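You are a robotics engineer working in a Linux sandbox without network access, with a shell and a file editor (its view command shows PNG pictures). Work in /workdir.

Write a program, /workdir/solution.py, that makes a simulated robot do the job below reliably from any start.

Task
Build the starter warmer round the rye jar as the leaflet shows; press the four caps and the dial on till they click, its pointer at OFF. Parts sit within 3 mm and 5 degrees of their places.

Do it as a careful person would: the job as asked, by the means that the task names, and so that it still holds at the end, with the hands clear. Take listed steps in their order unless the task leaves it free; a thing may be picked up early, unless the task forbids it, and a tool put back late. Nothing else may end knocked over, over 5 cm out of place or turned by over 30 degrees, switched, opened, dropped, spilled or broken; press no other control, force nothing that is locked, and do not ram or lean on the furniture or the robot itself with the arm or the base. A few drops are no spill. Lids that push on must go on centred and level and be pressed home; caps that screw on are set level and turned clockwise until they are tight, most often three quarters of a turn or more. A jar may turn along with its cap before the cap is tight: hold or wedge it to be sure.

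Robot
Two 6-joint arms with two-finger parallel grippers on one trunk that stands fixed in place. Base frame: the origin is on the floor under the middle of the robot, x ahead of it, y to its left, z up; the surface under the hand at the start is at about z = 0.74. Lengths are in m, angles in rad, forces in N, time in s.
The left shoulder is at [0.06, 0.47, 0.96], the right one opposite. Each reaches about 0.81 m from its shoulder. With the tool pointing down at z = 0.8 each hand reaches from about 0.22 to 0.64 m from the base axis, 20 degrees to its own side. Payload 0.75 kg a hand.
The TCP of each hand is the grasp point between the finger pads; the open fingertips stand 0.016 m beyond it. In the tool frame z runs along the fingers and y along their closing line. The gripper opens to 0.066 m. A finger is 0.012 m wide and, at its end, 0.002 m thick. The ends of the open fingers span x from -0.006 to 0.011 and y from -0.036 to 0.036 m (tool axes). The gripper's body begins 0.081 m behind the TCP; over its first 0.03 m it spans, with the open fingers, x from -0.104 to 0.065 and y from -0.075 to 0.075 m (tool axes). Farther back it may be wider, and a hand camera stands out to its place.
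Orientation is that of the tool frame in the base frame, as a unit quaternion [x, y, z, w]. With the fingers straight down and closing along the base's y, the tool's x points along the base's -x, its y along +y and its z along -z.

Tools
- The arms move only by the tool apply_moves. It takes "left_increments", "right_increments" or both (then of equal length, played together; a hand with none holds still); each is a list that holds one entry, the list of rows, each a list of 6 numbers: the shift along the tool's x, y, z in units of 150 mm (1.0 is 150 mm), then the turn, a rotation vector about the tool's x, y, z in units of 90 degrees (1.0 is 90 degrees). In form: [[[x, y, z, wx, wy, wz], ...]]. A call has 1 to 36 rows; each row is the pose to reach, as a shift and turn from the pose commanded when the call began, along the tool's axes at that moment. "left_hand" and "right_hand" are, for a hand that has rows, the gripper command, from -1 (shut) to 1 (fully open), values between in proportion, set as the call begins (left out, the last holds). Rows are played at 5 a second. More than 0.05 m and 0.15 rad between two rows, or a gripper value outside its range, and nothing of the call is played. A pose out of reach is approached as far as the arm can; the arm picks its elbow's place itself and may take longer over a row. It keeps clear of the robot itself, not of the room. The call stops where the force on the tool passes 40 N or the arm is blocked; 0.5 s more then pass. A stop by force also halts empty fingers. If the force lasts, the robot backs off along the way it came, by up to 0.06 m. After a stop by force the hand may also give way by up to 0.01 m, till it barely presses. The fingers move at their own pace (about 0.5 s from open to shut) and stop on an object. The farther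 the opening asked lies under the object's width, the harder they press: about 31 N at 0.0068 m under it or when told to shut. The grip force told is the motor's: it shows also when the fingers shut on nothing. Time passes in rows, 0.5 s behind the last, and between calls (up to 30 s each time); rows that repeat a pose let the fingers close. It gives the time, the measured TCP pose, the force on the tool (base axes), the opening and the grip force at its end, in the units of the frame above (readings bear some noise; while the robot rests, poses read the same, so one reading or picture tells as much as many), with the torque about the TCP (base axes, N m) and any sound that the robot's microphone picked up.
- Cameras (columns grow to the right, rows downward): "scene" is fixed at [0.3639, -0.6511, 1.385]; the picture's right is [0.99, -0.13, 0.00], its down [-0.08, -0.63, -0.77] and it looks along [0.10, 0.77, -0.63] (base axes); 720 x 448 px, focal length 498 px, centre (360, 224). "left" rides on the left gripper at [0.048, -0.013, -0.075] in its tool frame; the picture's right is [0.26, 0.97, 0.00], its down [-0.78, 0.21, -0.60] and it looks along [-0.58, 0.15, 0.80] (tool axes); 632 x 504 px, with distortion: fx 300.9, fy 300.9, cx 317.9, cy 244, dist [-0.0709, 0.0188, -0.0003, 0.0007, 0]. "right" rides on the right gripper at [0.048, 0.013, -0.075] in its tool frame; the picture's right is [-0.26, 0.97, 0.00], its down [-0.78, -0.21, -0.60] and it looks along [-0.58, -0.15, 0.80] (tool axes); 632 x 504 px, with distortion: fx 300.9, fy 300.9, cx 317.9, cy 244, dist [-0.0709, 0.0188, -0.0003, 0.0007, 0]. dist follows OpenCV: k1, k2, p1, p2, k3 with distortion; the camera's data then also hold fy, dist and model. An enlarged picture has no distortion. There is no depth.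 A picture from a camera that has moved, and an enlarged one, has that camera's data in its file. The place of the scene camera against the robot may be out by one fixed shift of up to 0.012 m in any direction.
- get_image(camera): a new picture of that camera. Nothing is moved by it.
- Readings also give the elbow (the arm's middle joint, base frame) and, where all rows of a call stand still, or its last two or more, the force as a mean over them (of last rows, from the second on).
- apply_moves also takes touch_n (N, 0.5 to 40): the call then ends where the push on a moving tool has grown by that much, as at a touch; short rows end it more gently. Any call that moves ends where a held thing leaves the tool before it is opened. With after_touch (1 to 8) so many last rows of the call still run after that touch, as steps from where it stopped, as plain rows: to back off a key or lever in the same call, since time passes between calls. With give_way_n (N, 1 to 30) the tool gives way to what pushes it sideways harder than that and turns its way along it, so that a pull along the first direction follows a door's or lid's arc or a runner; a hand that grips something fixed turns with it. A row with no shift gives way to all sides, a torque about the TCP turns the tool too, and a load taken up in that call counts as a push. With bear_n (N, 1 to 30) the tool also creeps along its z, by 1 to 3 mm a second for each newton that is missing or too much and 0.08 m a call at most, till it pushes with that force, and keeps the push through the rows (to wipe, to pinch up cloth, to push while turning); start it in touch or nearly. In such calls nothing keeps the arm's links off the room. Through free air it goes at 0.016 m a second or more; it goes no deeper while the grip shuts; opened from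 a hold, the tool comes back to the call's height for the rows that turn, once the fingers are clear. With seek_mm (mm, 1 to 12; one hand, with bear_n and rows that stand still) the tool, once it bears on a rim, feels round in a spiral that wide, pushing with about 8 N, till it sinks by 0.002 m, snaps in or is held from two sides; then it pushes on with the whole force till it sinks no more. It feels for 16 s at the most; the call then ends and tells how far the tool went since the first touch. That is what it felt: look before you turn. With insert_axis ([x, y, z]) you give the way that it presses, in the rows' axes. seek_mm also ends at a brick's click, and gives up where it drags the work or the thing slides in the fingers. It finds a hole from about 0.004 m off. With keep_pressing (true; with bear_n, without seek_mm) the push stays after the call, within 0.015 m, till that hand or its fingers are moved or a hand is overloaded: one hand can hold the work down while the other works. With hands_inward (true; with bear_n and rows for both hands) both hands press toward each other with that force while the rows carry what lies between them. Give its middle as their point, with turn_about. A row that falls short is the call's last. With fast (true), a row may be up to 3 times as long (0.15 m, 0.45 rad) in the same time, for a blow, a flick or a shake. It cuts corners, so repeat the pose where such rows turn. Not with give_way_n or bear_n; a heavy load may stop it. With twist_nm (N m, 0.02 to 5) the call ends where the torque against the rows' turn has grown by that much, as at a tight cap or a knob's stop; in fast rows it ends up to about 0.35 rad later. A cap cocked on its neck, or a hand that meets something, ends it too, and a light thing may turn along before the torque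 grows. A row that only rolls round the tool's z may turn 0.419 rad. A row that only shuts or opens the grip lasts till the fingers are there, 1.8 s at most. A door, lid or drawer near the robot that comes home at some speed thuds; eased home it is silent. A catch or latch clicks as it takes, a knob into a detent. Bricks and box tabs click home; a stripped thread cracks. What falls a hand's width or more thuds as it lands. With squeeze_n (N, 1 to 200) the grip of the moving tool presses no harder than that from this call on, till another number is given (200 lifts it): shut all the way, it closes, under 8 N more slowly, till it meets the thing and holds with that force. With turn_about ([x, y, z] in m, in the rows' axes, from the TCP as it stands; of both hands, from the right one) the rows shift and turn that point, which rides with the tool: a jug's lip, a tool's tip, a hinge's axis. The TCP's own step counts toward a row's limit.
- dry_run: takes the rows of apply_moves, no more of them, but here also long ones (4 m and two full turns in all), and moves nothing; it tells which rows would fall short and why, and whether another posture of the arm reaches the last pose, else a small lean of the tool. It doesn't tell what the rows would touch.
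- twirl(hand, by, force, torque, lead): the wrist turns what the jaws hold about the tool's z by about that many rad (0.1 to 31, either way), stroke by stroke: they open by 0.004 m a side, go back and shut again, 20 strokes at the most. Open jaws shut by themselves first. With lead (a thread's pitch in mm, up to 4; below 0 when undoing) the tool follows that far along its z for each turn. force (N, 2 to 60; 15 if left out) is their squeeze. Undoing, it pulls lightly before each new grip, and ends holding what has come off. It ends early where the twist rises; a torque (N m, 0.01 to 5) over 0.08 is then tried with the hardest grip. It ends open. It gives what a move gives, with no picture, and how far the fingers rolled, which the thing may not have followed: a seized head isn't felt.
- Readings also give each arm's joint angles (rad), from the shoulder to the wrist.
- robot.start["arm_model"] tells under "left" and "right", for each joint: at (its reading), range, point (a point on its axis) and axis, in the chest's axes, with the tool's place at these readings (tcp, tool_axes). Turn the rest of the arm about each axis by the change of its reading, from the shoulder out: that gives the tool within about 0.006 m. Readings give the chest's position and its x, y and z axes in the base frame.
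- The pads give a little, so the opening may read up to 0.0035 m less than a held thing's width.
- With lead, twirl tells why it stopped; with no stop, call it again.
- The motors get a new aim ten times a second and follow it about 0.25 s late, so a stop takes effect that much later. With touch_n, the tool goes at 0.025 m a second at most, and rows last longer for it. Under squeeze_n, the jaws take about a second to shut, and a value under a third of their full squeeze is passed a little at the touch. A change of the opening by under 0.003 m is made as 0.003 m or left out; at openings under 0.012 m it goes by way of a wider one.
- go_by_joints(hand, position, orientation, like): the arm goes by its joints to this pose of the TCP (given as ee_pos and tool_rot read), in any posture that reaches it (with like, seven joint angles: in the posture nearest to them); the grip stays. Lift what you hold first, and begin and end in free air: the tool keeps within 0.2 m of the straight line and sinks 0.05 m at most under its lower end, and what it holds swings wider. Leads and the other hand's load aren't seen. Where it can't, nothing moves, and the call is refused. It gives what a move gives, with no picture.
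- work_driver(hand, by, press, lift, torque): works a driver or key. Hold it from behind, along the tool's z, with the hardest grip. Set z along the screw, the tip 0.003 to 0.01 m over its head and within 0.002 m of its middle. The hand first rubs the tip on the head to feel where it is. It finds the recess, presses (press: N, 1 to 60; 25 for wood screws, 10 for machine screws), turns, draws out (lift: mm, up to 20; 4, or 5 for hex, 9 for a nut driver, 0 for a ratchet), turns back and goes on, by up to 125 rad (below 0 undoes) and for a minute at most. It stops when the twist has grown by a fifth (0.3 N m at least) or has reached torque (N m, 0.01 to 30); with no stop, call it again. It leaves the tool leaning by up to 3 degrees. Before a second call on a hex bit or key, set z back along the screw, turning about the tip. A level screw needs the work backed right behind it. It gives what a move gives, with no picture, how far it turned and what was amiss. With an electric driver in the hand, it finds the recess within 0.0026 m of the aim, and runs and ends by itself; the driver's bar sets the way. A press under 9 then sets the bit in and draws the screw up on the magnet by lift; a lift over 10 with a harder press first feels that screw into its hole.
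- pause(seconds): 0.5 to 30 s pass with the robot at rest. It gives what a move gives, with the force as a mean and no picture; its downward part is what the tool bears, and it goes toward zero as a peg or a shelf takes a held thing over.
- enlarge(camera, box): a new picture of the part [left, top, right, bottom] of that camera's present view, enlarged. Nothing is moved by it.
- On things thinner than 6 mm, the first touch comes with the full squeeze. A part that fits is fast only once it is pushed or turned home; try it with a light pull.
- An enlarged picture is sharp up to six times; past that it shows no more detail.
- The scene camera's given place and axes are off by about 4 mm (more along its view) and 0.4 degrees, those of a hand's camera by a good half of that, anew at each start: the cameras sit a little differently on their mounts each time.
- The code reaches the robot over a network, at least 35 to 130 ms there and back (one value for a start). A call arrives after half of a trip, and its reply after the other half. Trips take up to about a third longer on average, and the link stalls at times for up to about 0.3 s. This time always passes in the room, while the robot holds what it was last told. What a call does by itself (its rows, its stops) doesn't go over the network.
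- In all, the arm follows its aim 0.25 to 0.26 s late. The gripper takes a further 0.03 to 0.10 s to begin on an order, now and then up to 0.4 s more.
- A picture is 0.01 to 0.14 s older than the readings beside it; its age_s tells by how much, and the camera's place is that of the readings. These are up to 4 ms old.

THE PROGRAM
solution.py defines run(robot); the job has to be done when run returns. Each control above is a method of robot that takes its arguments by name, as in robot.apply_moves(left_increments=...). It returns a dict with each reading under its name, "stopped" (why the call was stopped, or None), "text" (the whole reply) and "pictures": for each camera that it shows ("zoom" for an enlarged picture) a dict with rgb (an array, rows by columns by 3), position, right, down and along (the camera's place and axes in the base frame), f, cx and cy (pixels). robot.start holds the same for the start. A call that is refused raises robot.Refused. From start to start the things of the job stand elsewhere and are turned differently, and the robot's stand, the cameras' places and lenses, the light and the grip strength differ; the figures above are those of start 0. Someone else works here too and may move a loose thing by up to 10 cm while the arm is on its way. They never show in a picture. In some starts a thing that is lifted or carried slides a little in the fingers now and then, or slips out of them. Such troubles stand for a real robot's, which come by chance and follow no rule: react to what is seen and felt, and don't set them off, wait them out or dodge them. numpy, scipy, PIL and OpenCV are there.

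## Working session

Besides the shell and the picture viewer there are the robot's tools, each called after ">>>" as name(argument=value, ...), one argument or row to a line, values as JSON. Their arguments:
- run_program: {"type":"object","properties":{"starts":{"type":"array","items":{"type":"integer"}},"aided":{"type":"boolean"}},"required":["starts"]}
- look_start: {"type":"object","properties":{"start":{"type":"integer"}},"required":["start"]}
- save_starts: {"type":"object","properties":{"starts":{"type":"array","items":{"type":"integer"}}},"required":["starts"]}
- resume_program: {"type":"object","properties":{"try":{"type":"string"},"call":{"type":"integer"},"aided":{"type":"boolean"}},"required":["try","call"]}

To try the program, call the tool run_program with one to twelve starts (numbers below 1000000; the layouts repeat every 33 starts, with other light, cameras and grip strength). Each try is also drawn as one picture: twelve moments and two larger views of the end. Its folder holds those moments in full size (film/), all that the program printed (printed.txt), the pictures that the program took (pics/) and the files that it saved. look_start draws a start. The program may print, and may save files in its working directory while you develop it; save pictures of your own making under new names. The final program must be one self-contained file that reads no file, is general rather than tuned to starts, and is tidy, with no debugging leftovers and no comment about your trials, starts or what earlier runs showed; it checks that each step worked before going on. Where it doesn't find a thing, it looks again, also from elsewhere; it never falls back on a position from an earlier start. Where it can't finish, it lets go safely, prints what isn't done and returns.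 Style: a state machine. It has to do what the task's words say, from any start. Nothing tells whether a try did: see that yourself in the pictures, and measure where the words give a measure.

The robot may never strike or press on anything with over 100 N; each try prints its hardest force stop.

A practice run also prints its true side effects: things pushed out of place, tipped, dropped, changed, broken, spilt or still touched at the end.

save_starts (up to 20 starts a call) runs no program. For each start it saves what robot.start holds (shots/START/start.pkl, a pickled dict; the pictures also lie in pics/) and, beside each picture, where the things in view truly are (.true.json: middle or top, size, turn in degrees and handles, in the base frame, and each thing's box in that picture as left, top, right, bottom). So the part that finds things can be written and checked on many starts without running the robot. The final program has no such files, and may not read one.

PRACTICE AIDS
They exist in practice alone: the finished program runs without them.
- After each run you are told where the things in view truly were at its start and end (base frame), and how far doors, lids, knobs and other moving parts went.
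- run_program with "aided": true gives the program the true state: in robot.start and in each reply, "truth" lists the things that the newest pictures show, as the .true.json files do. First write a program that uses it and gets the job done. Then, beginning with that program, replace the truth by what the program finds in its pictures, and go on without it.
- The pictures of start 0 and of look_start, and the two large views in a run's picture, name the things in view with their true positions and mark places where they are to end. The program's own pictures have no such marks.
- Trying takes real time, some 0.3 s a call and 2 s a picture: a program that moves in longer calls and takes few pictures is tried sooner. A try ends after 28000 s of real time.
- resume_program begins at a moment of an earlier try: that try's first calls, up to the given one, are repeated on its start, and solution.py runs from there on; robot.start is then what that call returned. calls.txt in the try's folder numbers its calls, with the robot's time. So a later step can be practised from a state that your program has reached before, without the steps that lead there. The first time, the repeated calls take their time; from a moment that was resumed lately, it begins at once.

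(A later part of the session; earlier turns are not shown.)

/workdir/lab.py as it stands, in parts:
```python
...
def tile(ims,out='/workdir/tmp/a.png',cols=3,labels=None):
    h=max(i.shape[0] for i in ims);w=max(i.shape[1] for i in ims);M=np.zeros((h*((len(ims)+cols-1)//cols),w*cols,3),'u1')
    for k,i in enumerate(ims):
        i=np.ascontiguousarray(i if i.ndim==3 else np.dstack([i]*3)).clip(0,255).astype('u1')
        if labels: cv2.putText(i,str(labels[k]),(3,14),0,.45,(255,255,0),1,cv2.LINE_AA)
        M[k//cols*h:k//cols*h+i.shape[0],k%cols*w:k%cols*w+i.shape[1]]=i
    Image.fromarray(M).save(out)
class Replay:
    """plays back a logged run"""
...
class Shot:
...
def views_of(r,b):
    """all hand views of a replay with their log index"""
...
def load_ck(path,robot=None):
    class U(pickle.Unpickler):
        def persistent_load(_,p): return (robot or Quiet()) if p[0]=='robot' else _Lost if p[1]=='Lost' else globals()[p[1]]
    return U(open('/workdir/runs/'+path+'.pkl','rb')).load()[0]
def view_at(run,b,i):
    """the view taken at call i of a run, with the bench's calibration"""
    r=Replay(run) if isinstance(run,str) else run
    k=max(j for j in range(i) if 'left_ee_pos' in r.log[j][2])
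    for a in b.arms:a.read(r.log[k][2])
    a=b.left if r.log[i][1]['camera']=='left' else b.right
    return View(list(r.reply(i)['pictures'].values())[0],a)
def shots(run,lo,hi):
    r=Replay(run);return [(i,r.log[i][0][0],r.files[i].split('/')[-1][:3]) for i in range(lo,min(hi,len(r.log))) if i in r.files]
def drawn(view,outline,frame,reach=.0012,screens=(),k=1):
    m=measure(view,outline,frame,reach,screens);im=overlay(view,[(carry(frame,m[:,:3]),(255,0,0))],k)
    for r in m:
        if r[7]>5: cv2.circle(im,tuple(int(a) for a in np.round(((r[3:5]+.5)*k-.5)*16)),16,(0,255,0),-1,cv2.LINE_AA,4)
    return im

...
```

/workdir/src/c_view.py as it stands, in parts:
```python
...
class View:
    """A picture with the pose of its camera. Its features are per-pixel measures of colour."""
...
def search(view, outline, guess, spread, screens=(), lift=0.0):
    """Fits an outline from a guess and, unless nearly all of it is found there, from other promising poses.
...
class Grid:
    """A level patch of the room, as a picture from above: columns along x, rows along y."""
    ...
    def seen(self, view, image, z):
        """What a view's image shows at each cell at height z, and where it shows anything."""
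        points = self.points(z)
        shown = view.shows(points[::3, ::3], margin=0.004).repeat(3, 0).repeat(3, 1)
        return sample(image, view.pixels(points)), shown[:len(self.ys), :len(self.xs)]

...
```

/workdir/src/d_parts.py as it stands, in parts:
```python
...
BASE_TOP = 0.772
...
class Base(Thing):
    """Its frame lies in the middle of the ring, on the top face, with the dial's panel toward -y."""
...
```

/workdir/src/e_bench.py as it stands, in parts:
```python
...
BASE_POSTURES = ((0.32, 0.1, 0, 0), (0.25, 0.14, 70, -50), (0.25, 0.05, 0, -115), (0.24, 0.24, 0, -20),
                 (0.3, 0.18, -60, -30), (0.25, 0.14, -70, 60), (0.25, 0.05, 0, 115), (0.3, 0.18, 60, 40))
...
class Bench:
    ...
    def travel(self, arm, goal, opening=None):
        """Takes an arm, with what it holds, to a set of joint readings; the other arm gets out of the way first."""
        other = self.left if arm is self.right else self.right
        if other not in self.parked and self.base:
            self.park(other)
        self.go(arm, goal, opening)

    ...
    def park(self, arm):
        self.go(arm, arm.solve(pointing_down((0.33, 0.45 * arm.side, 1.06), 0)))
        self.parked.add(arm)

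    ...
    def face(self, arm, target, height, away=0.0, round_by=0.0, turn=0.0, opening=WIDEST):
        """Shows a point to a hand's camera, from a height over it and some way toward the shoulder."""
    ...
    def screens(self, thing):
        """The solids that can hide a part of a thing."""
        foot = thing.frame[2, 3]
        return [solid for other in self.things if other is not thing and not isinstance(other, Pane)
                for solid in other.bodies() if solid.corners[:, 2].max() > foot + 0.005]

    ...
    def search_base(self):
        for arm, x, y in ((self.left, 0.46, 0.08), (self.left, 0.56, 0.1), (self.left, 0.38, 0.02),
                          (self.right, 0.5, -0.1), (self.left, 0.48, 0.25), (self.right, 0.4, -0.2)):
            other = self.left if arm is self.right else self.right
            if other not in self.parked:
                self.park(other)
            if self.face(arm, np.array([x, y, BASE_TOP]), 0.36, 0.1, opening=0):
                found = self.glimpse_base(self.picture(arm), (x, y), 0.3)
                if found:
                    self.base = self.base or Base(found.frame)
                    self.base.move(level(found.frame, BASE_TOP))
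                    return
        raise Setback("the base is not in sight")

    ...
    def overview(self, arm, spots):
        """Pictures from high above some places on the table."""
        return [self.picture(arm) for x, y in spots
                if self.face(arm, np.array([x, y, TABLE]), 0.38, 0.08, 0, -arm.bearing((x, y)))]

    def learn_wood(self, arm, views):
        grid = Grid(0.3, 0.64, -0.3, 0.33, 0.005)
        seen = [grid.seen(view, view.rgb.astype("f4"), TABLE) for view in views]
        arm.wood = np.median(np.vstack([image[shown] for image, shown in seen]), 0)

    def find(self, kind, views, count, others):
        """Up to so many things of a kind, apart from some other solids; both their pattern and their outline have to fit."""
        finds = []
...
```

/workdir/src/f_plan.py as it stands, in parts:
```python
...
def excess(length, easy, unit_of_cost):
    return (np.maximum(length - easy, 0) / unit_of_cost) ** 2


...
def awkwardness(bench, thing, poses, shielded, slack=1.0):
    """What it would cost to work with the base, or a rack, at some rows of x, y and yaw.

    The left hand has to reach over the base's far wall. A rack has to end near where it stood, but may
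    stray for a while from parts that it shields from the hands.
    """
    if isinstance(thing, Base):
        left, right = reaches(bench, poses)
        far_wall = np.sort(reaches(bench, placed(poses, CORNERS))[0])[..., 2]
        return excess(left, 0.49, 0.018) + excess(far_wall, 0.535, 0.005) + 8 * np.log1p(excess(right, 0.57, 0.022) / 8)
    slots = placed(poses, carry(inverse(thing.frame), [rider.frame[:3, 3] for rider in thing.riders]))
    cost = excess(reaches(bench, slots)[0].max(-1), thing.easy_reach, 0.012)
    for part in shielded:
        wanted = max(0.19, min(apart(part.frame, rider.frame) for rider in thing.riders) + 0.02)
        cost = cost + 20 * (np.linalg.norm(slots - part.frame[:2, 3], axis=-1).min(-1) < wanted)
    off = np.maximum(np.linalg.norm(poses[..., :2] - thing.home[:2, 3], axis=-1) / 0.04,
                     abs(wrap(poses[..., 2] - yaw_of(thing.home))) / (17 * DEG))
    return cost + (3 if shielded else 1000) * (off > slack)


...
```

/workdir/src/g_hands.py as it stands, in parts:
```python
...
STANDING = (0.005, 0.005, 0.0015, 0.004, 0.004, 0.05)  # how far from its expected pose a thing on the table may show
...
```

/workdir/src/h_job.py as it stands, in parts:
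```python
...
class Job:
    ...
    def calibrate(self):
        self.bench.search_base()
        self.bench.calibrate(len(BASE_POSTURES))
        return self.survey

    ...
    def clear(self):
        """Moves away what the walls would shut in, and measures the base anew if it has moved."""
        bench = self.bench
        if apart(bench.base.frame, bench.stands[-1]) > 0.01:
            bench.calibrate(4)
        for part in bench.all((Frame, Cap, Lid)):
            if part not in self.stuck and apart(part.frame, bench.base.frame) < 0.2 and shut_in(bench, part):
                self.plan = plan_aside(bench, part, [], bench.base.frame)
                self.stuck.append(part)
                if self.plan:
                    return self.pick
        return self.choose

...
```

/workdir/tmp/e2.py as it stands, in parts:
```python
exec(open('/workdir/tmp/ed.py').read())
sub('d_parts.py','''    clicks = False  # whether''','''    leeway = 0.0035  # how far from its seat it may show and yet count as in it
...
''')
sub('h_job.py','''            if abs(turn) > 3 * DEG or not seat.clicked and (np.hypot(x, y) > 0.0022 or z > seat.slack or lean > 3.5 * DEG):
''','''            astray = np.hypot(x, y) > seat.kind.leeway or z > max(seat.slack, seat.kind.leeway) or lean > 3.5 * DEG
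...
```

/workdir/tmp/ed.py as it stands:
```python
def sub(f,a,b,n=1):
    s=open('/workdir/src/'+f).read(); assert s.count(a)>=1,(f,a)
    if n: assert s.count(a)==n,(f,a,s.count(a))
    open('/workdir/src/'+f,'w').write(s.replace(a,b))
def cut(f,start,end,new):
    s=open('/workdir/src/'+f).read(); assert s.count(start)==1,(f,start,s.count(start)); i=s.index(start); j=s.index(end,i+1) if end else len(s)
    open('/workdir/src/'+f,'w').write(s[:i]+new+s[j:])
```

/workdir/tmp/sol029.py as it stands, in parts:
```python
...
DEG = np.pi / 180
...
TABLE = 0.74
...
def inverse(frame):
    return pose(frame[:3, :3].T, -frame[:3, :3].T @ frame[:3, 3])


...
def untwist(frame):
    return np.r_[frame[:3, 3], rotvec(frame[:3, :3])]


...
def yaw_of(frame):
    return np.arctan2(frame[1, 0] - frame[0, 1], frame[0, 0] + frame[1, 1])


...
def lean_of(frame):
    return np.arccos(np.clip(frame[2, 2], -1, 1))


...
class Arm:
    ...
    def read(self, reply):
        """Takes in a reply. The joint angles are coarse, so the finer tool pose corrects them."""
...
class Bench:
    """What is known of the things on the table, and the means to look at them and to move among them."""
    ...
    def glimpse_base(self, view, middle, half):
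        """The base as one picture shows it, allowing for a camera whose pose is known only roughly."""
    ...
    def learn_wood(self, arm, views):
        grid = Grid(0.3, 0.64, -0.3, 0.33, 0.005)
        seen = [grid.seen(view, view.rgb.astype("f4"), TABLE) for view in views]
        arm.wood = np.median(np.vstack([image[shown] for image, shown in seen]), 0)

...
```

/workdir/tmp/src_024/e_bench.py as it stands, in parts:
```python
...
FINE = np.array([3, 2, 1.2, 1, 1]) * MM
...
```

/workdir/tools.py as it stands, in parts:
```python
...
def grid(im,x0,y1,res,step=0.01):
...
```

```bash
cd /workdir && for r in runs/029_* runs/030_*; do echo -n "${r:5} "; awk '/^pick|^reseat/{k=$2} /check/{if(k=="jar"||k=="heat")printf "%s %s | ", k, $0}' $r/trace.txt | sed 's/ *check//g; s/  */ /g'; echo; done; sed -n '/^pick pane/,$p' runs/030_start16/trace.txt | grep -B16 -A22 "^Setback" | cut -c1-330; grep -B8 "^Setback: the base" runs/030_start16/trace.txt | cut -c1-200
```

```text
029_start10 heat [ 0.3 -0.2 -0.6 0.7 0. 0. ] 0.74 53 | jar [ 0.4 -0.7 -1.5 0.4 -0. 0. ] 0.7 38 | 
029_start11 heat [-0.1 0.1 -0.5 1.9 -0. 0. ] 0.75 54 | jar [-0.2 0.5 -0.6 0.7 0. 0. ] 0.85 46 | 
029_start3 heat [ 0. 0.4 -0.5 1.5 0. 0. ] 0.92 66 | jar [ 0.5 0.1 -0. 0.7 0. 0. ] 0.89 48 | 
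029_start5 heat [ 0.1 0.8 -0.6 2.6 0. 0. ] 0.69 50 | jar [-0.9 0.4 0.2 1.5 0. 0. ] 0.98 55 | 
029_start7 heat [ 0.3 -0.1 -0.6 2.3 -0. 0. ] 0.69 50 | jar [ 0.1 -0.1 -0.5 0.9 0. 0. ] 0.85 46 | 
029_start8 heat [ 0.1 -0.6 -0.3 0.8 0. 0. ] 0.69 50 | jar [-1.1 -0.1 -0.2 2.3 0. 0. ] 0.89 50 | 
030_start12 heat [-0.4 -0.9 -0.5 3. 0. 0. ] 0.64 46 | jar [ 0.7 -0.3 -0.4 0.7 0. 0. ] 0.94 51 | 
030_start13 heat [-0. 0. -1.2 1.3 0. 0. ] 0.6 43 | jar [-0.6 -0.6 -0.2 1. -0. 0. ] 0.91 49 | 
030_start14 heat [ 0.2 -0.5 -0.2 0.6 -0. 0. ] 0.74 53 | jar [ 1.8 1.4 -0.6 1.2 0. 0. ] 0.83 45 | jar [ 0.3 -0.1 -0.2 0.5 0. 0. ] 0.74 40 | 
030_start15 heat [-0.1 0.2 -0.6 0.7 0. 0. ] 0.74 53 | jar [-1.2 -1.1 -0.2 0.7 0. 0. ] 0.85 46 | 
030_start16 heat [ 0.5 0.2 -0.5 3. -0. 0. ] 0.68 49 | jar [ 0.9 -1.8 -0.2 1.9 0. 0. ] 0.81 44 | 
030_start17 heat [-0.3 -0.1 -0.7 1.6 0. 0. ] 0.67 48 | jar [-0.4 -1. 0.2 0.3 0. 0. ] 0.93 52 | 
pick pane left tilt 5 cost 0.8 [0.464 0.232] -> [0.325 0.016] 77
   sight pane rack [-0.2  0.2 -2.   3.5 -1.1 -1.2] 0.77 104
   sight pane [ 0.3  0.  -2.2  6.7 -0.1  2.5] 0.94 49
   glide -0.3,1.0,10/3 -0.9,0.6,9/2 -1.0,0.6,9/1 0.2,-0.1,8/2 0.8,-0.2,7/3 0.9,-0.3,5/2 0.3,-0.1,3/1 -0.9,0.8,-1/1
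   sight pane rack [ 0.1  0.  -2.3  1.6 -0.  -0.7] 0.7 79
   sight pane [-0.   0.  -2.6  9.1  0.6 -1.1] 0.93 41
   grip [ 0.7 -0.8  0.2  2.7  0.   9. ] 1.8
   hold [ 0.5  0.1  3.9  1.8 -5.7  4.8] 0.88 65
   base [-0.6  0.5 -0.9 -2.2  2.3  1.5] 0.77 263 2
   hold [0.  0.2 1.1 2.3 0.6 1.1] 0.84 62
   base [-0.  -0.2 -0.8 -2.6  2.4  0.4] 0.75 252 2
   glide 1.2,-0.0,103/1 1.2,-0.0,103/1 -0.4,-1.1,102/3 -0.9,-0.8,101/0 -0.4,-0.3,101/0 -0.2,-0.6,100/2 0.1,-0.8,99/1 -0.3,0.2,96/3 -0.3,0.4,93/2 -0.2,0.7,90/1 -0.1,0.5,87/1 0.6,-0.5,83/2 0.7,-0.5,79/2 0.4,0.1,74/2 0.4,-0.2,71/2 0.3,-0.1,67/3 0.8,-1.3,63/1 0.8,-0.5,60/1 0.7,-0.1,55/2 0.4,0.2,50/2 0.5,0.5,47/1 0.2,0.5,43/2 0.3,0.3
   down -1.9 [ 0.2 -0.8  3.3]
   base [ 0.2 -0.1 -0.3  0.4  2.4 -1.3] 0.85 159 2
   check [-6.5 -0.5  1.   1.6  0.  -0.5] 0.62 29
Setback: the pane does not sit right.
@599 761s recover
@599 761s choose
reseat pane left tilt -0 cost 1.1 [0.332 0.015] -> [0.325 0.016] 0
   sight pane [ 0.5 -0.  -0.3 -0.5  0.2 -0.8] 0.65 57
   glide -0.9,0.2,11/2 -0.5,0.6,9/3 -0.4,0.9,6/2 -0.4,0.8,5/1 -0.4,1.0,4/1 0.2,0.1,2/2 0.8,-0.6,1/2 0.7,-0.5,-1/2
   sight pane [ 0.3  0.1 -0.9 -1.1 -0.5 -5.7] 0.69 53
   grip [-1.1 -0.2 -0.1  8.5 -6.3 -5.6] 1.8
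   hold [ 2.4  0.2  2.4  2.7 35.5  1.8] 0.69 54
   base [-0.1  0.3 -0.8 -1.5  1.3  2.6] 0.71 244 2
   hold [-0.2  0.2  1.3 -0.1  9.4  1.3] 0.59 46
   base [-0.1 -0.1 -0.9 -3.2  1.7 -1.1] 0.71 256 2
   glide -1.8,-1.4,114/6 -1.1,-1.5,113/7 2.2,0.8,111/2 2.1,1.1,109/1 1.4,0.4,107/2 1.0,0.6,105/2 -0.0,0.6,102/2 0.1,-0.3,102/1 -0.2,0.1,95/-1 -0.4,0.4,93/0 -0.4,-0.0,91/2 -0.4,0.5,86/2 -0.5,0.7,82/2 -0.5,0.0,80/2 -0.2,-0.7,76/2 0.3,-1.2,71/2 0.0,-0.8,67/2 -0.5,-0.2,63/2 -1.1,1.1,58/1 -0.6,0.3,55/2 -0.8,0.3,51/0 -1.0,0.4,47/3 -0.
   down -1.6 [ 0.7 -0.3  7.5]
   base [ 0.3 -0.1 -0.4  0.7  1.3  1. ] 0.92 154 2
   check [-0.  -0.2  0.2  1.5  0.  -6.7] 1.0 28
@661 818s choose
pick pane left tilt 5 cost 0.8 [0.509 0.234] -> [0.384 0.056] -13
   sight pane rack [-0.1  0.5 -2.1  1.1  0.6 -4.8] 0.75 111
   sight pane [ 0.2  0.  -2.5  4.4  1.5  3.1] 0.96 49
   glide 0.0,-0.0,11/2 -0.3,0.1,9/2 -0.5,0.4,6/1 -0.4,0.3,4/2 0.2,0.1,3/0 0.2,0.1,1/2 0.5,-0.1,-1/2
   sight pane rack [-0.1  0.1 -2.2  1.7  0.7 -0.4] 0.62 76
   sight pane [ 0.1  0.  -2.6  8.2  1.5  1.4] 0.91 40
   drag [-3.4  2.9  0.   0.   0.  -2.2] 1.0 [ 7.4 -6.5 -5.1] 9.6
   drag [-2.7  2.1  0.   0.   0.  -0.3] 1.0 [ 6.  -7.6 -5.2] 9.6
@174 251s arrange
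drag base right tilt 10 [0.385 0.098] -> [0.333 0.051] -30
   sight base [ 9.2  2.7  0.   0.1  0.  18.3] 0.45 18
   glide -1.5,0.7,11/-1 -1.7,-0.3,10/-0 -1.9,-0.7,10/1 -1.8,-0.6,10/1 -1.0,0.6,10/1 -0.3,0.1,10/-0 0.2,0.8,11/1 1.3,-0.0,11/0 0.9,0.2,10/0 1.0,0.5,10/1 1.4,1.4,10/2 0.4,0.4,8/1 -0.2,-0.2,5/2 -0.8,-0.8
   sight base [ 0.1 -1.2 -0.   0.   0.   0. ] 0.55 12
   grip [  0.   -0.9  -0.1  -6.4 -13.2   2.5] 0.0
Setback: the base is not between the fingers.
```

```bash
cd /workdir && sed -n 80,130p lab.py; cat > tmp/t1.py <<'EOF'
exec(open('/workdir/lab.py').read())
r=Replay('030_start13');b=Bench(r);ims=[];labs=[]
for v in views_of(r,b)[:9]:
    ims.append(cv2.resize(v.rgb,None,fx=.66,fy=.66));labs.append(v.index)
tile(ims,labels=labs)
EOF
python3 tmp/t1.py
```

```text
        cv2.putText(im,str(m),(u-6,size-3),0,.35,(0,0,255));cv2.putText(im,str(m),(0,size-u+3),0,.35,(0,0,255))
    im=cv2.addWeighted(im,.7,o,.3,0);cv2.putText(im,label,(30,14),0,.45,(255,255,0),1,cv2.LINE_AA);return im
def upright(v,c):
    d=unit((np.array(c)-v.eye)*[1,1,0]);return pose(np.stack([np.cross(d,UP),UP,-d],1),c)

class _Lost(Lost):
    def __init__(s,*a): Exception.__init__(s,*a)
class Quiet:
    def note(s,*a): print('  ',*[np.round(x,1) if isinstance(x,(np.ndarray,np.floating)) else x for x in a])
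def load_ck(path,robot=None):
    class U(pickle.Unpickler):
        def persistent_load(_,p): return (robot or Quiet()) if p[0]=='robot' else _Lost if p[1]=='Lost' else globals()[p[1]]
    return U(open('/workdir/runs/'+path+'.pkl','rb')).load()[0]
def view_at(run,b,i):
    """the view taken at call i of a run, with the bench's calibration"""
    r=Replay(run) if isinstance(run,str) else run
    k=max(j for j in range(i) if 'left_ee_pos' in r.log[j][2])
    for a in b.arms:a.read(r.log[k][2])
    a=b.left if r.log[i][1]['camera']=='left' else b.right
    return View(list(r.reply(i)['pictures'].values())[0],a)
def shots(run,lo,hi):
    r=Replay(run);return [(i,r.log[i][0][0],r.files[i].split('/')[-1][:3]) for i in range(lo,min(hi,len(r.log))) if i in r.files]
def drawn(view,outline,frame,reach=.0012,screens=(),k=1):
    m=measure(view,outline,frame,reach,screens);im=overlay(view,[(carry(frame,m[:,:3]),(255,0,0))],k)
    for r in m:
        if r[7]>5: cv2.circle(im,tuple(int(a) for a in np.round(((r[3:5]+.5)*k-.5)*16)),16,(0,255,0),-1,cv2.LINE_AA,4)
    return im

class _A: pass
def prep(v):
    if isinstance(v.rgb,str): v.rgb=np.array(Image.open(v.rgb).convert('RGB'))
    a=_A();a.wood=v.arm_wood;v.arm=a;return v
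def sights(kind): return pickle.load(open('/workdir/tmp/sights_%s.pkl'%kind,'rb'))
```

View /workdir/tmp/a.png

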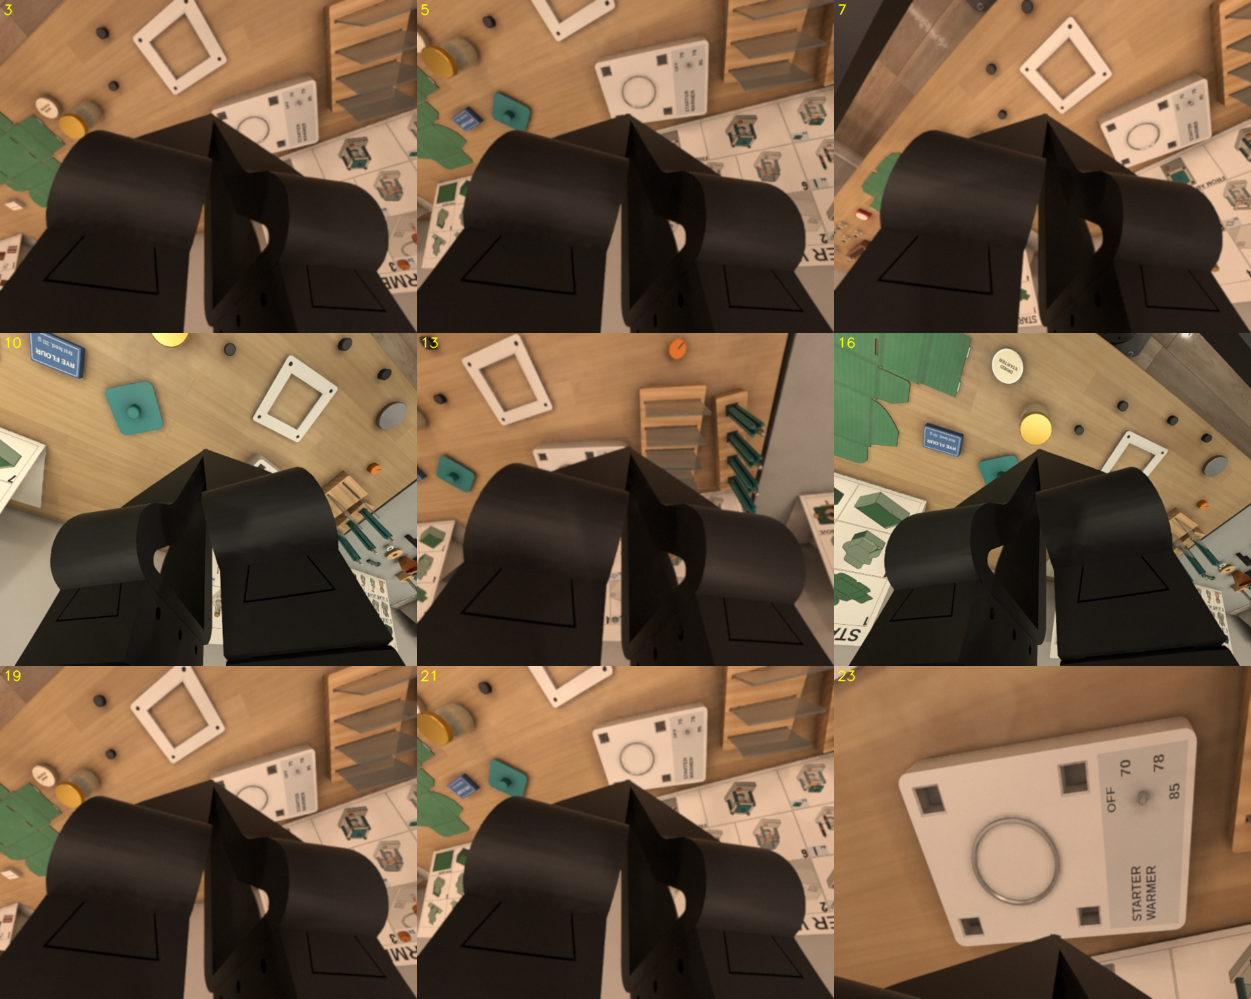

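```bash
cd /workdir && cat > tmp/t1.py <<'EOF'
exec(open('/workdir/lab.py').read())
r=Replay('030_start13');b=Bench(r);ims=[];labs=[]
of=fit
def fit(*a,**k):
    f=of(*a,**k);print('   ',a[2][:2,3],round(yaw_of(a[2])/DEG),'->',f.frame[:3,3],round(yaw_of(f.frame)/DEG),'lean %.1f'%(lean_of(f.frame)/DEG),round(f.support,2),f.count,f.sought);return f
for v in views_of(r,b)[:8]:
    if v.index in(5,7,21):
        print(v.index);b.glimpse_base(v,(.56,.1) if v.index!=7 else (.38,.02),.3)
EOF
python3 tmp/t1.py
```

```text
5
    [0.604 0.168] 0 -> [0.6   0.163 0.773] -10 lean 1.3 0.48 98 203
    [0.588 0.108] 80 -> [0.591 0.105 0.769] 80 lean 2.6 0.56 79 140
    [0.756 0.356] 90 -> [0.763 0.358 0.764] 88 lean 1.3 0.16 38 236
    [0.588 0.108] 170 -> [0.59  0.107 0.772] 170 lean 1.7 0.61 125 205
    [0.6   0.108] 180 -> [0.59  0.107 0.772] 170 lean 1.7 0.61 125 205
    [0.816 0.352] -90 -> [0.822 0.355 0.767] -89 lean 3.9 0.12 28 233
    [0.6   0.164] -10 -> [0.6   0.164 0.773] -10 lean 1.3 0.48 98 203
    [0.588 0.108] -10 -> [0.59  0.105 0.771] -10 lean 0.8 0.42 76 181
7
    [0.588 0.164] 0 -> [0.583 0.165 0.782] -6 lean 9.4 0.1 19 189
    [0.604 0.16 ] 80 -> [0.607 0.159 0.772] 79 lean 0.1 0.34 70 206
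    [0.58  0.116] 90 -> [0.589 0.114 0.761] 94 lean 1.3 0.09 15 176
    [0.596 0.104] 170 -> [0.595 0.103 0.772] 170 lean 1.3 0.61 118 193
    [0.588 0.108] 180 -> [0.588 0.109 0.775] 177 lean 5.2 0.11 22 196
    [0.652 0.152] -100 -> [0.646 0.151 0.775] -101 lean 1.5 0.23 50 213
    [0.604 0.16 ] -10 -> [0.605 0.159 0.773] -10 lean 1.2 0.48 91 189
21
    [0.604 0.168] 0 -> [0.6   0.163 0.773] -10 lean 1.2 0.49 97 198
    [0.584 0.108] 80 -> [0.591 0.105 0.77 ] 80 lean 2.9 0.51 69 135
    [0.756 0.356] 90 -> [0.769 0.36  0.758] 90 lean 2.1 0.17 40 234
    [0.588 0.108] 170 -> [0.59  0.107 0.772] 170 lean 1.7 0.66 132 201
    [0.6   0.108] 180 -> [0.59  0.107 0.772] 170 lean 1.7 0.66 132 201
    [0.816 0.352] -90 -> [0.828 0.359 0.762] -92 lean 3.3 0.17 39 229
    [0.6   0.164] -10 -> [0.6   0.163 0.773] -10 lean 1.1 0.49 97 198
    [0.588 0.108] -10 -> [0.59  0.105 0.772] -10 lean 0.9 0.38 68 177
```

```bash
cd /workdir && cat > tmp/t1.py <<'EOF'
exec(open('/workdir/lab.py').read())
for n in range(20):
    b=Bench(Shot(n));o=[]
    for arm in b.arms:
        v=View(b.lenses[arm],arm);grid = Grid(0.3, 0.64, -0.3, 0.33, 0.005);im,sh=grid.seen(v,v.rgb.astype('f4'),TABLE)
        b.learn_wood(arm,[v]);o+=[sh.sum(),arm.wood.round()]
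    f=sorted(_g.glob(f'/workdir/runs/0[23]*_start{n}/ck_*.pkl'))
    try:
        j=load_ck(f[-1][14:-4])[0];o+=[a.wood.round() for a in j.bench.arms]
    except Exception as e: pass
    print(n,*o)
r=Replay('030_start13');b=Bench(r)
for arm in b.arms: b.learn_wood(arm,[View(b.lenses[arm],arm)])
of=fit
def fit(*a,**k):
    f=of(*a,**k)
    if f.support>.4:print('   ',f.frame[:3,3],round(yaw_of(f.frame)/DEG),round(f.support,2),f.count,f.sought)
    return f
for v in views_of(r,b)[:8]:
    if v.index in(5,7,21):
        print(v.index);b.glimpse_base(v,(.56,.1) if v.index!=7 else (.38,.02),.3)
EOF
python3 tmp/t1.py
```

```text
0 4191 [167. 140. 104.] 4971 [187. 158. 120.] [179. 149. 110.] [186. 157. 119.]
1 4500 [152. 143. 113.] 4683 [160. 143. 110.] [152. 143. 113.] [164. 147. 114.]
2 0 [nan nan nan] 4764 [192. 157. 115.] [196. 162. 117.] [171. 140. 101.]
3 4500 [189. 146. 102.] 4647 [164. 147. 111.] [175. 136.  95.] [168. 150. 114.]
4 4959 [146. 116.  86.] 4842 [152. 123.  90.] [153. 123.  91.] [161. 131.  95.]
5 4008 [175. 152. 117.] 4941 [196. 163. 122.] [181. 158. 121.] [188. 158. 119.]
6 3477 [142. 121.  93.] 4344 [184. 159. 118.] [174. 149. 115.] [178. 154. 116.]
7 4743 [164. 133.  94.] 5421 [178. 144. 102.] [167. 135.  95.] [193. 157. 114.]
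8 2988 [159. 141. 108.] 4374 [191. 170. 134.] [166. 146. 110.] [193. 172. 137.]
9 2397 [164. 143. 111.] 4428 [171. 144. 112.] [175. 149. 116.] [181. 154. 119.]
10 2232 [184. 166. 136.] 4608 [198. 183. 150.] [190. 172. 138.] [208. 194. 161.]
11 4533 [143. 126.  98.] 4761 [151. 132. 102.] [156. 136. 105.] [155. 136. 106.]
12 5025 [153. 125.  89.] 4791 [166. 133.  95.] [164. 133.  94.] [164. 131.  94.]
13 4107 [178. 128.  84.] 4797 [170. 138.  94.] [175. 126.  83.] [163. 132.  91.]
14 4986 [157. 129. 100.] 4512 [182. 157. 126.] [153. 127. 100.] [161. 139. 113.]
15 4089 [193. 168. 131.] 4392 [179. 149. 109.] [187. 162. 125.] [182. 152. 113.]
16 0 [nan nan nan] 5007 [227. 184. 135.] [185. 155. 113.] [229. 189. 139.]
17 4704 [167. 141. 108.] 3807 [176. 148. 107.] [186. 158. 119.] [198. 168. 124.]
18 2787 [137. 120.  91.] 3861 [179. 162. 125.]
19 4008 [230. 190. 136.] 5022 [226. 177. 127.]
5
    [0.591 0.105 0.769] 80 0.63 88 140
    [0.59  0.107 0.772] 170 0.78 160 205
    [0.59  0.107 0.772] 170 0.79 161 205
    [0.6   0.164 0.773] -10 0.48 98 203
    [0.59  0.105 0.771] -10 0.47 85 181
7
    [0.595 0.103 0.772] 170 0.76 147 193
    [0.605 0.159 0.773] -10 0.49 92 189
21
    [0.591 0.105 0.77 ] 80 0.58 78 135
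    [0.59  0.107 0.772] 170 0.8 161 201
    [0.59  0.107 0.772] 170 0.8 161 201
    [0.6   0.163 0.773] -10 0.49 98 198
    [0.59  0.105 0.771] -10 0.45 79 177
numpy/_core/fromnumeric.py:3860: RuntimeWarning: Mean of empty slice.
  return _methods._mean(a, axis=axis, dtype=dtype,
numpy/_core/_methods.py:136: RuntimeWarning: invalid value encountered in divide
  ret = um.true_divide(
```

```bash
cd /workdir && cat > tmp/e3.py <<'EOF'
exec(open('/workdir/tmp/ed.py').read())
sub('e_bench.py','if other not in self.parked and self.base:','if other not in self.parked:')
sub('e_bench.py','''            other = self.left if arm is self.right else self.right
            if other not in self.parked:
                self.park(other)
            if self.face(arm, np.array([x, y, BASE_TOP])''','''            if self.face(arm, np.array([x, y, BASE_TOP])''')
sub('e_bench.py','''    def learn_wood(self, arm, views):
        grid = Grid(0.3, 0.64, -0.3, 0.33, 0.005)
        seen = [grid.seen(view, view.rgb.astype("f4"), TABLE) for view in views]
        arm.wood = np.median(np.vstack([image[shown] for image, shown in seen]), 0)
''','''    def learn_wood(self, arm, views):
        """Notes the table's colour in a hand's camera; all other colours are judged against it."""
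        grid = Grid(0.3, 0.64, -0.3, 0.33, 0.005)
        seen = [grid.seen(view, view.rgb.astype("f4"), TABLE) for view in views]
        if seen:
            arm.wood = np.median(np.vstack([image[shown] for image, shown in seen]), 0)
''')
sub('h_job.py','''        self.bench.search_base()
        self.bench.calibrate(len(BASE_POSTURES))
''','''        bench = self.bench
        for arm in (bench.right, bench.left):
            bench.learn_wood(arm, bench.overview(arm, [(0.42, 0.05 * arm.side)]))
        bench.search_base()
        bench.calibrate(len(BASE_POSTURES))
''')
sub('f_plan.py','''    The left hand has to reach over the base's far wall. A rack''','''    The left hand has to reach over the base's far wall, and to fit between the near wall and the trunk. A rack''')
sub('f_plan.py','''        return excess(left, 0.49, 0.018) + excess(far_wall, 0.535, 0.005) + 8 * np.log1p(excess(right, 0.57, 0.022) / 8)
''','''        return (excess(left, 0.49, 0.018) + excess(far_wall, 0.535, 0.005) + excess(-poses[..., 0], -0.34, 0.007)
                + 8 * np.log1p(excess(right, 0.57, 0.022) / 8))
''')
EOF
python3 tmp/e3.py; cat > tmp/t1.py <<'EOF'
exec(open('/workdir/lab.py').read())
ims=[]
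for run,ck,hi in (('030_start16',174,196),('029_start7',None,193)):
    if ck is None: ck=max(c for c in (int(f.split('_')[-1][:-4]) for f in _g.glob(f'runs/{run}/ck_*')) if c<191)
    job=load_ck(f'{run}/ck_{ck}')[0];b=job.bench;r=Replay(run)
    for i,_,_ in shots(run,ck+1,hi):
        v=view_at(r,b,i);f=search(v,Base.outline,b.base.frame,STANDING,b.screens(b.base));g=fit([v],Base.outline,b.base.frame,STANDING,FINE,b.screens(b.base))
        print(i,untwist(inverse(b.base.frame)@f.frame)*1e3,f.count,f.sought,untwist(inverse(b.base.frame)@g.frame)*1e3,g.count)
        ims.append(drawn(v,Base.outline,b.base.frame,.003,b.screens(b.base)))
tile(ims,cols=2)
EOF
python3 tmp/t1.py
```

```text
177 [ 9.205  2.667  0.049  0.143  0.023 18.303] 18 40 [ -0.217   1.397  -0.007  -0.072   0.007 -11.084] 6
195 [ 9.157  0.    -0.425  0.061  0.205 18.513] 12 21 [-0.349 -0.005  0.02  -0.003 -0.01  -0.971] 1
192 [ 5.792  0.027  0.209  0.004 -0.034  5.628] 17 46 [  0.748   1.221   0.185   0.074   0.068 -17.449] 1
```

View /workdir/tmp/a.png

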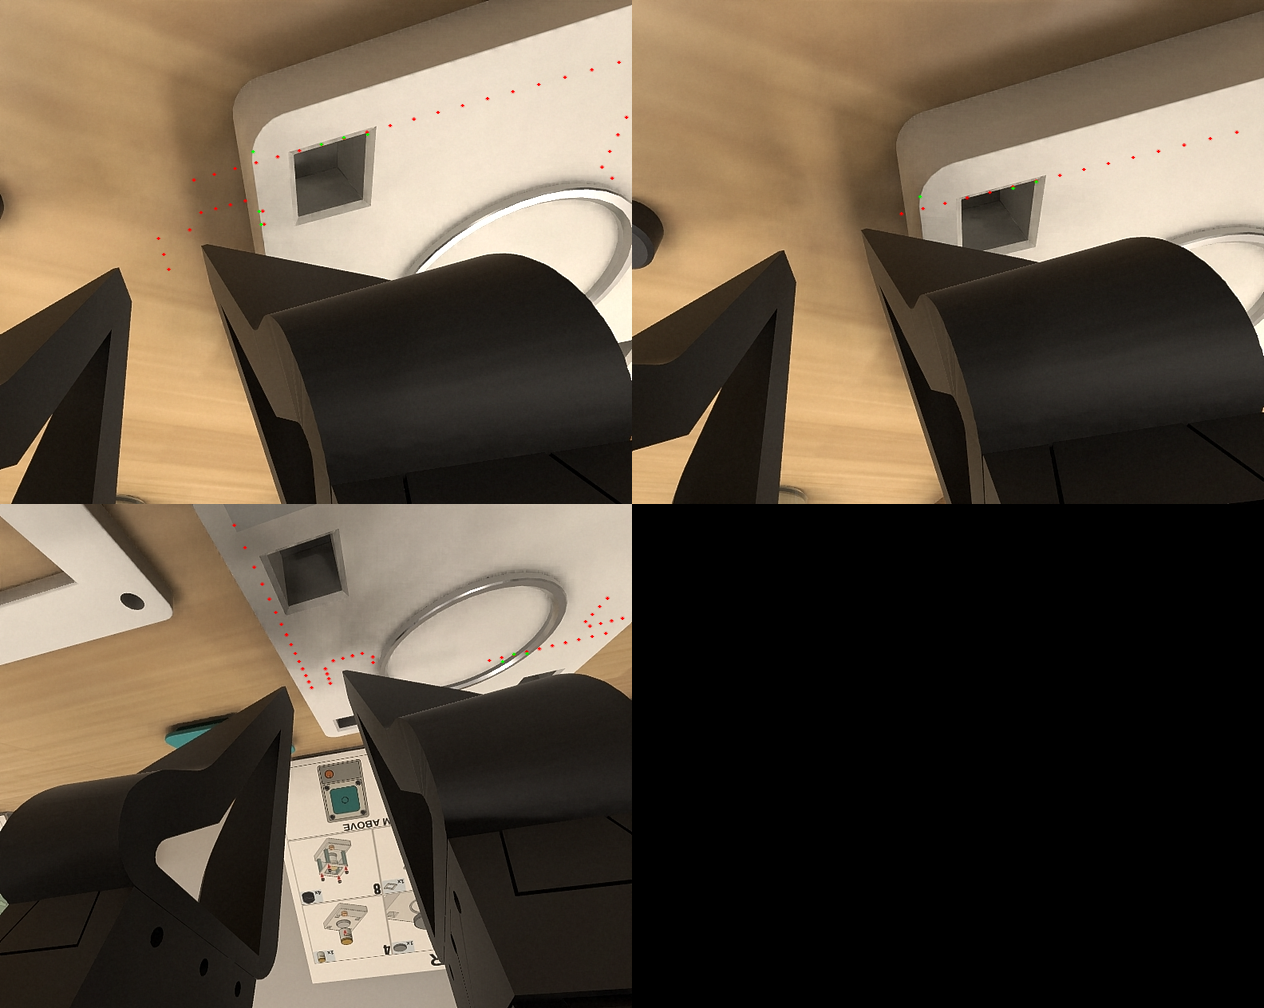

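```bash
cd /workdir && cat > exp/sup.py <<'EOF'
import re,sys,glob,collections,numpy as np
D=collections.defaultdict(list)
for p in sys.argv[1:]:
  for f in glob.glob(f'/workdir/runs/{p}*/trace.txt'):
    k=None
    for l in open(f):
        m=re.match(r'(pick|reseat|push) (.*?) (left|right)',l)
        if m:k=m[2]
        m=re.match(r'\s+(sight .*?|hold|check|base) \[(.*)\] ([\d.]+) (\d+)',l)
        if m: D[m[1] if m[1].startswith('sight') else m[1]+' '+k].append((float(m[3]),int(m[4])))
for k in sorted(D):
    a=np.array(D[k]);print('%-18s n=%3d'%(k,len(a)),'lowest',np.sort(a[:,0])[:6],'med %.2f'%np.median(a[:,0]),'counts',np.sort(a[:,1])[:3].astype(int))
EOF
python3 exp/sup.py 030
```

```text
base cap           n= 41 lowest [0.67 0.67 0.68 0.7  0.73 0.79] med 0.93 counts [25 26 26]
base dial          n= 20 lowest [0.87 0.89 0.9  0.9  0.9  0.9 ] med 0.92 counts [51 55 61]
base heat plate    n= 18 lowest [0.81 0.82 0.82 0.82 0.84 0.84] med 0.86 counts [80 80 80]
base jar           n= 26 lowest [0.82 0.83 0.84 0.84 0.84 0.84] med 0.86 counts [61 62 64]
base lid           n= 10 lowest [0.88 0.88 0.94 0.96 0.96 0.98] med 0.97 counts [25 26 27]
base pane          n= 72 lowest [0.44 0.44 0.45 0.46 0.46 0.47] med 0.69 counts [46 60 60]
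base post          n= 72 lowest [0.53 0.59 0.6  0.63 0.63 0.65] med 0.88 counts [32 38 40]
base top frame     n= 15 lowest [0.64 0.72 0.74 0.82 0.83 0.84] med 0.88 counts [31 32 41]
check dial         n=  8 lowest [0.93 0.93 0.95 0.97 0.97 0.98] med 0.97 counts [76 87 87]
check heat plate   n=  6 lowest [0.6  0.64 0.67 0.68 0.74 0.74] med 0.68 counts [43 46 48]
check jar          n=  7 lowest [0.74 0.81 0.83 0.85 0.91 0.93] med 0.85 counts [40 44 45]
check lid          n=  5 lowest [1. 1. 1. 1. 1.] med 1.00 counts [43 47 51]
check pane         n= 24 lowest [0.62 0.67 0.83 0.93 0.93 0.96] med 1.00 counts [24 24 27]
check post         n= 24 lowest [0.73 0.87 0.93 0.97 0.97 0.97] med 1.00 counts [22 26 27]
check top frame    n=  5 lowest [0.82 0.85 0.85 0.9  0.96] med 0.85 counts [66 68 95]
hold cap           n= 52 lowest [0.74 0.92 0.95 1.   1.   1.  ] med 1.00 counts [11 11 11]
hold dial          n= 14 lowest [0.92 0.98 0.99 1.   1.   1.  ] med 1.00 counts [48 48 60]
hold heat plate    n= 14 lowest [0.34 0.4  0.4  0.44 0.47 0.48] med 0.49 counts [20 23 23]
hold jar           n= 22 lowest [0.82 0.82 0.82 0.87 0.88 0.88] med 0.93 counts [32 32 33]
hold lid           n= 10 lowest [0.96 0.98 1.   1.   1.   1.  ] med 1.00 counts [47 49 56]
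hold pane          n= 48 lowest [0.59 0.67 0.68 0.69 0.69 0.7 ] med 0.81 counts [46 49 50]
hold post          n= 48 lowest [0.64 0.73 0.73 0.73 0.74 0.75] med 0.81 counts [72 82 83]
hold top frame     n= 14 lowest [0.67 0.76 0.76 0.79 0.81 0.83] med 0.85 counts [28 32 34]
sight base         n= 33 lowest [0.13 0.45 0.55 0.85 0.85 0.88] med 0.92 counts [ 5 12 18]
sight cap          n= 62 lowest [0.73 0.73 0.82 0.83 0.84 0.85] med 0.96 counts [44 44 49]
sight dial         n= 18 lowest [0.91 0.91 0.94 0.95 0.96 0.97] med 0.98 counts [76 86 87]
sight heat plate   n= 17 lowest [0.   0.83 0.85 0.86 0.89 0.9 ] med 0.97 counts [ 0 60 61]
sight jar          n= 20 lowest [0.72 0.77 0.84 0.86 0.88 0.89] med 0.93 counts [39 43 43]
sight lid          n= 10 lowest [0.94 0.95 0.95 0.98 1.   1.  ] med 1.00 counts [67 69 72]
sight pane         n= 50 lowest [0.65 0.69 0.74 0.78 0.82 0.83] med 0.90 counts [32 36 36]
sight pane rack    n= 48 lowest [0.45 0.56 0.57 0.57 0.58 0.58] med 0.67 counts [45 50 57]
sight post         n= 48 lowest [0.59 0.6  0.63 0.7  0.73 0.76] med 1.00 counts [17 18 19]
sight post rack    n= 48 lowest [0.56 0.66 0.71 0.72 0.73 0.74] med 0.91 counts [39 41 42]
sight top frame    n= 18 lowest [0.64 0.67 0.68 0.68 0.71 0.76] med 0.82 counts [76 77 78]
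```

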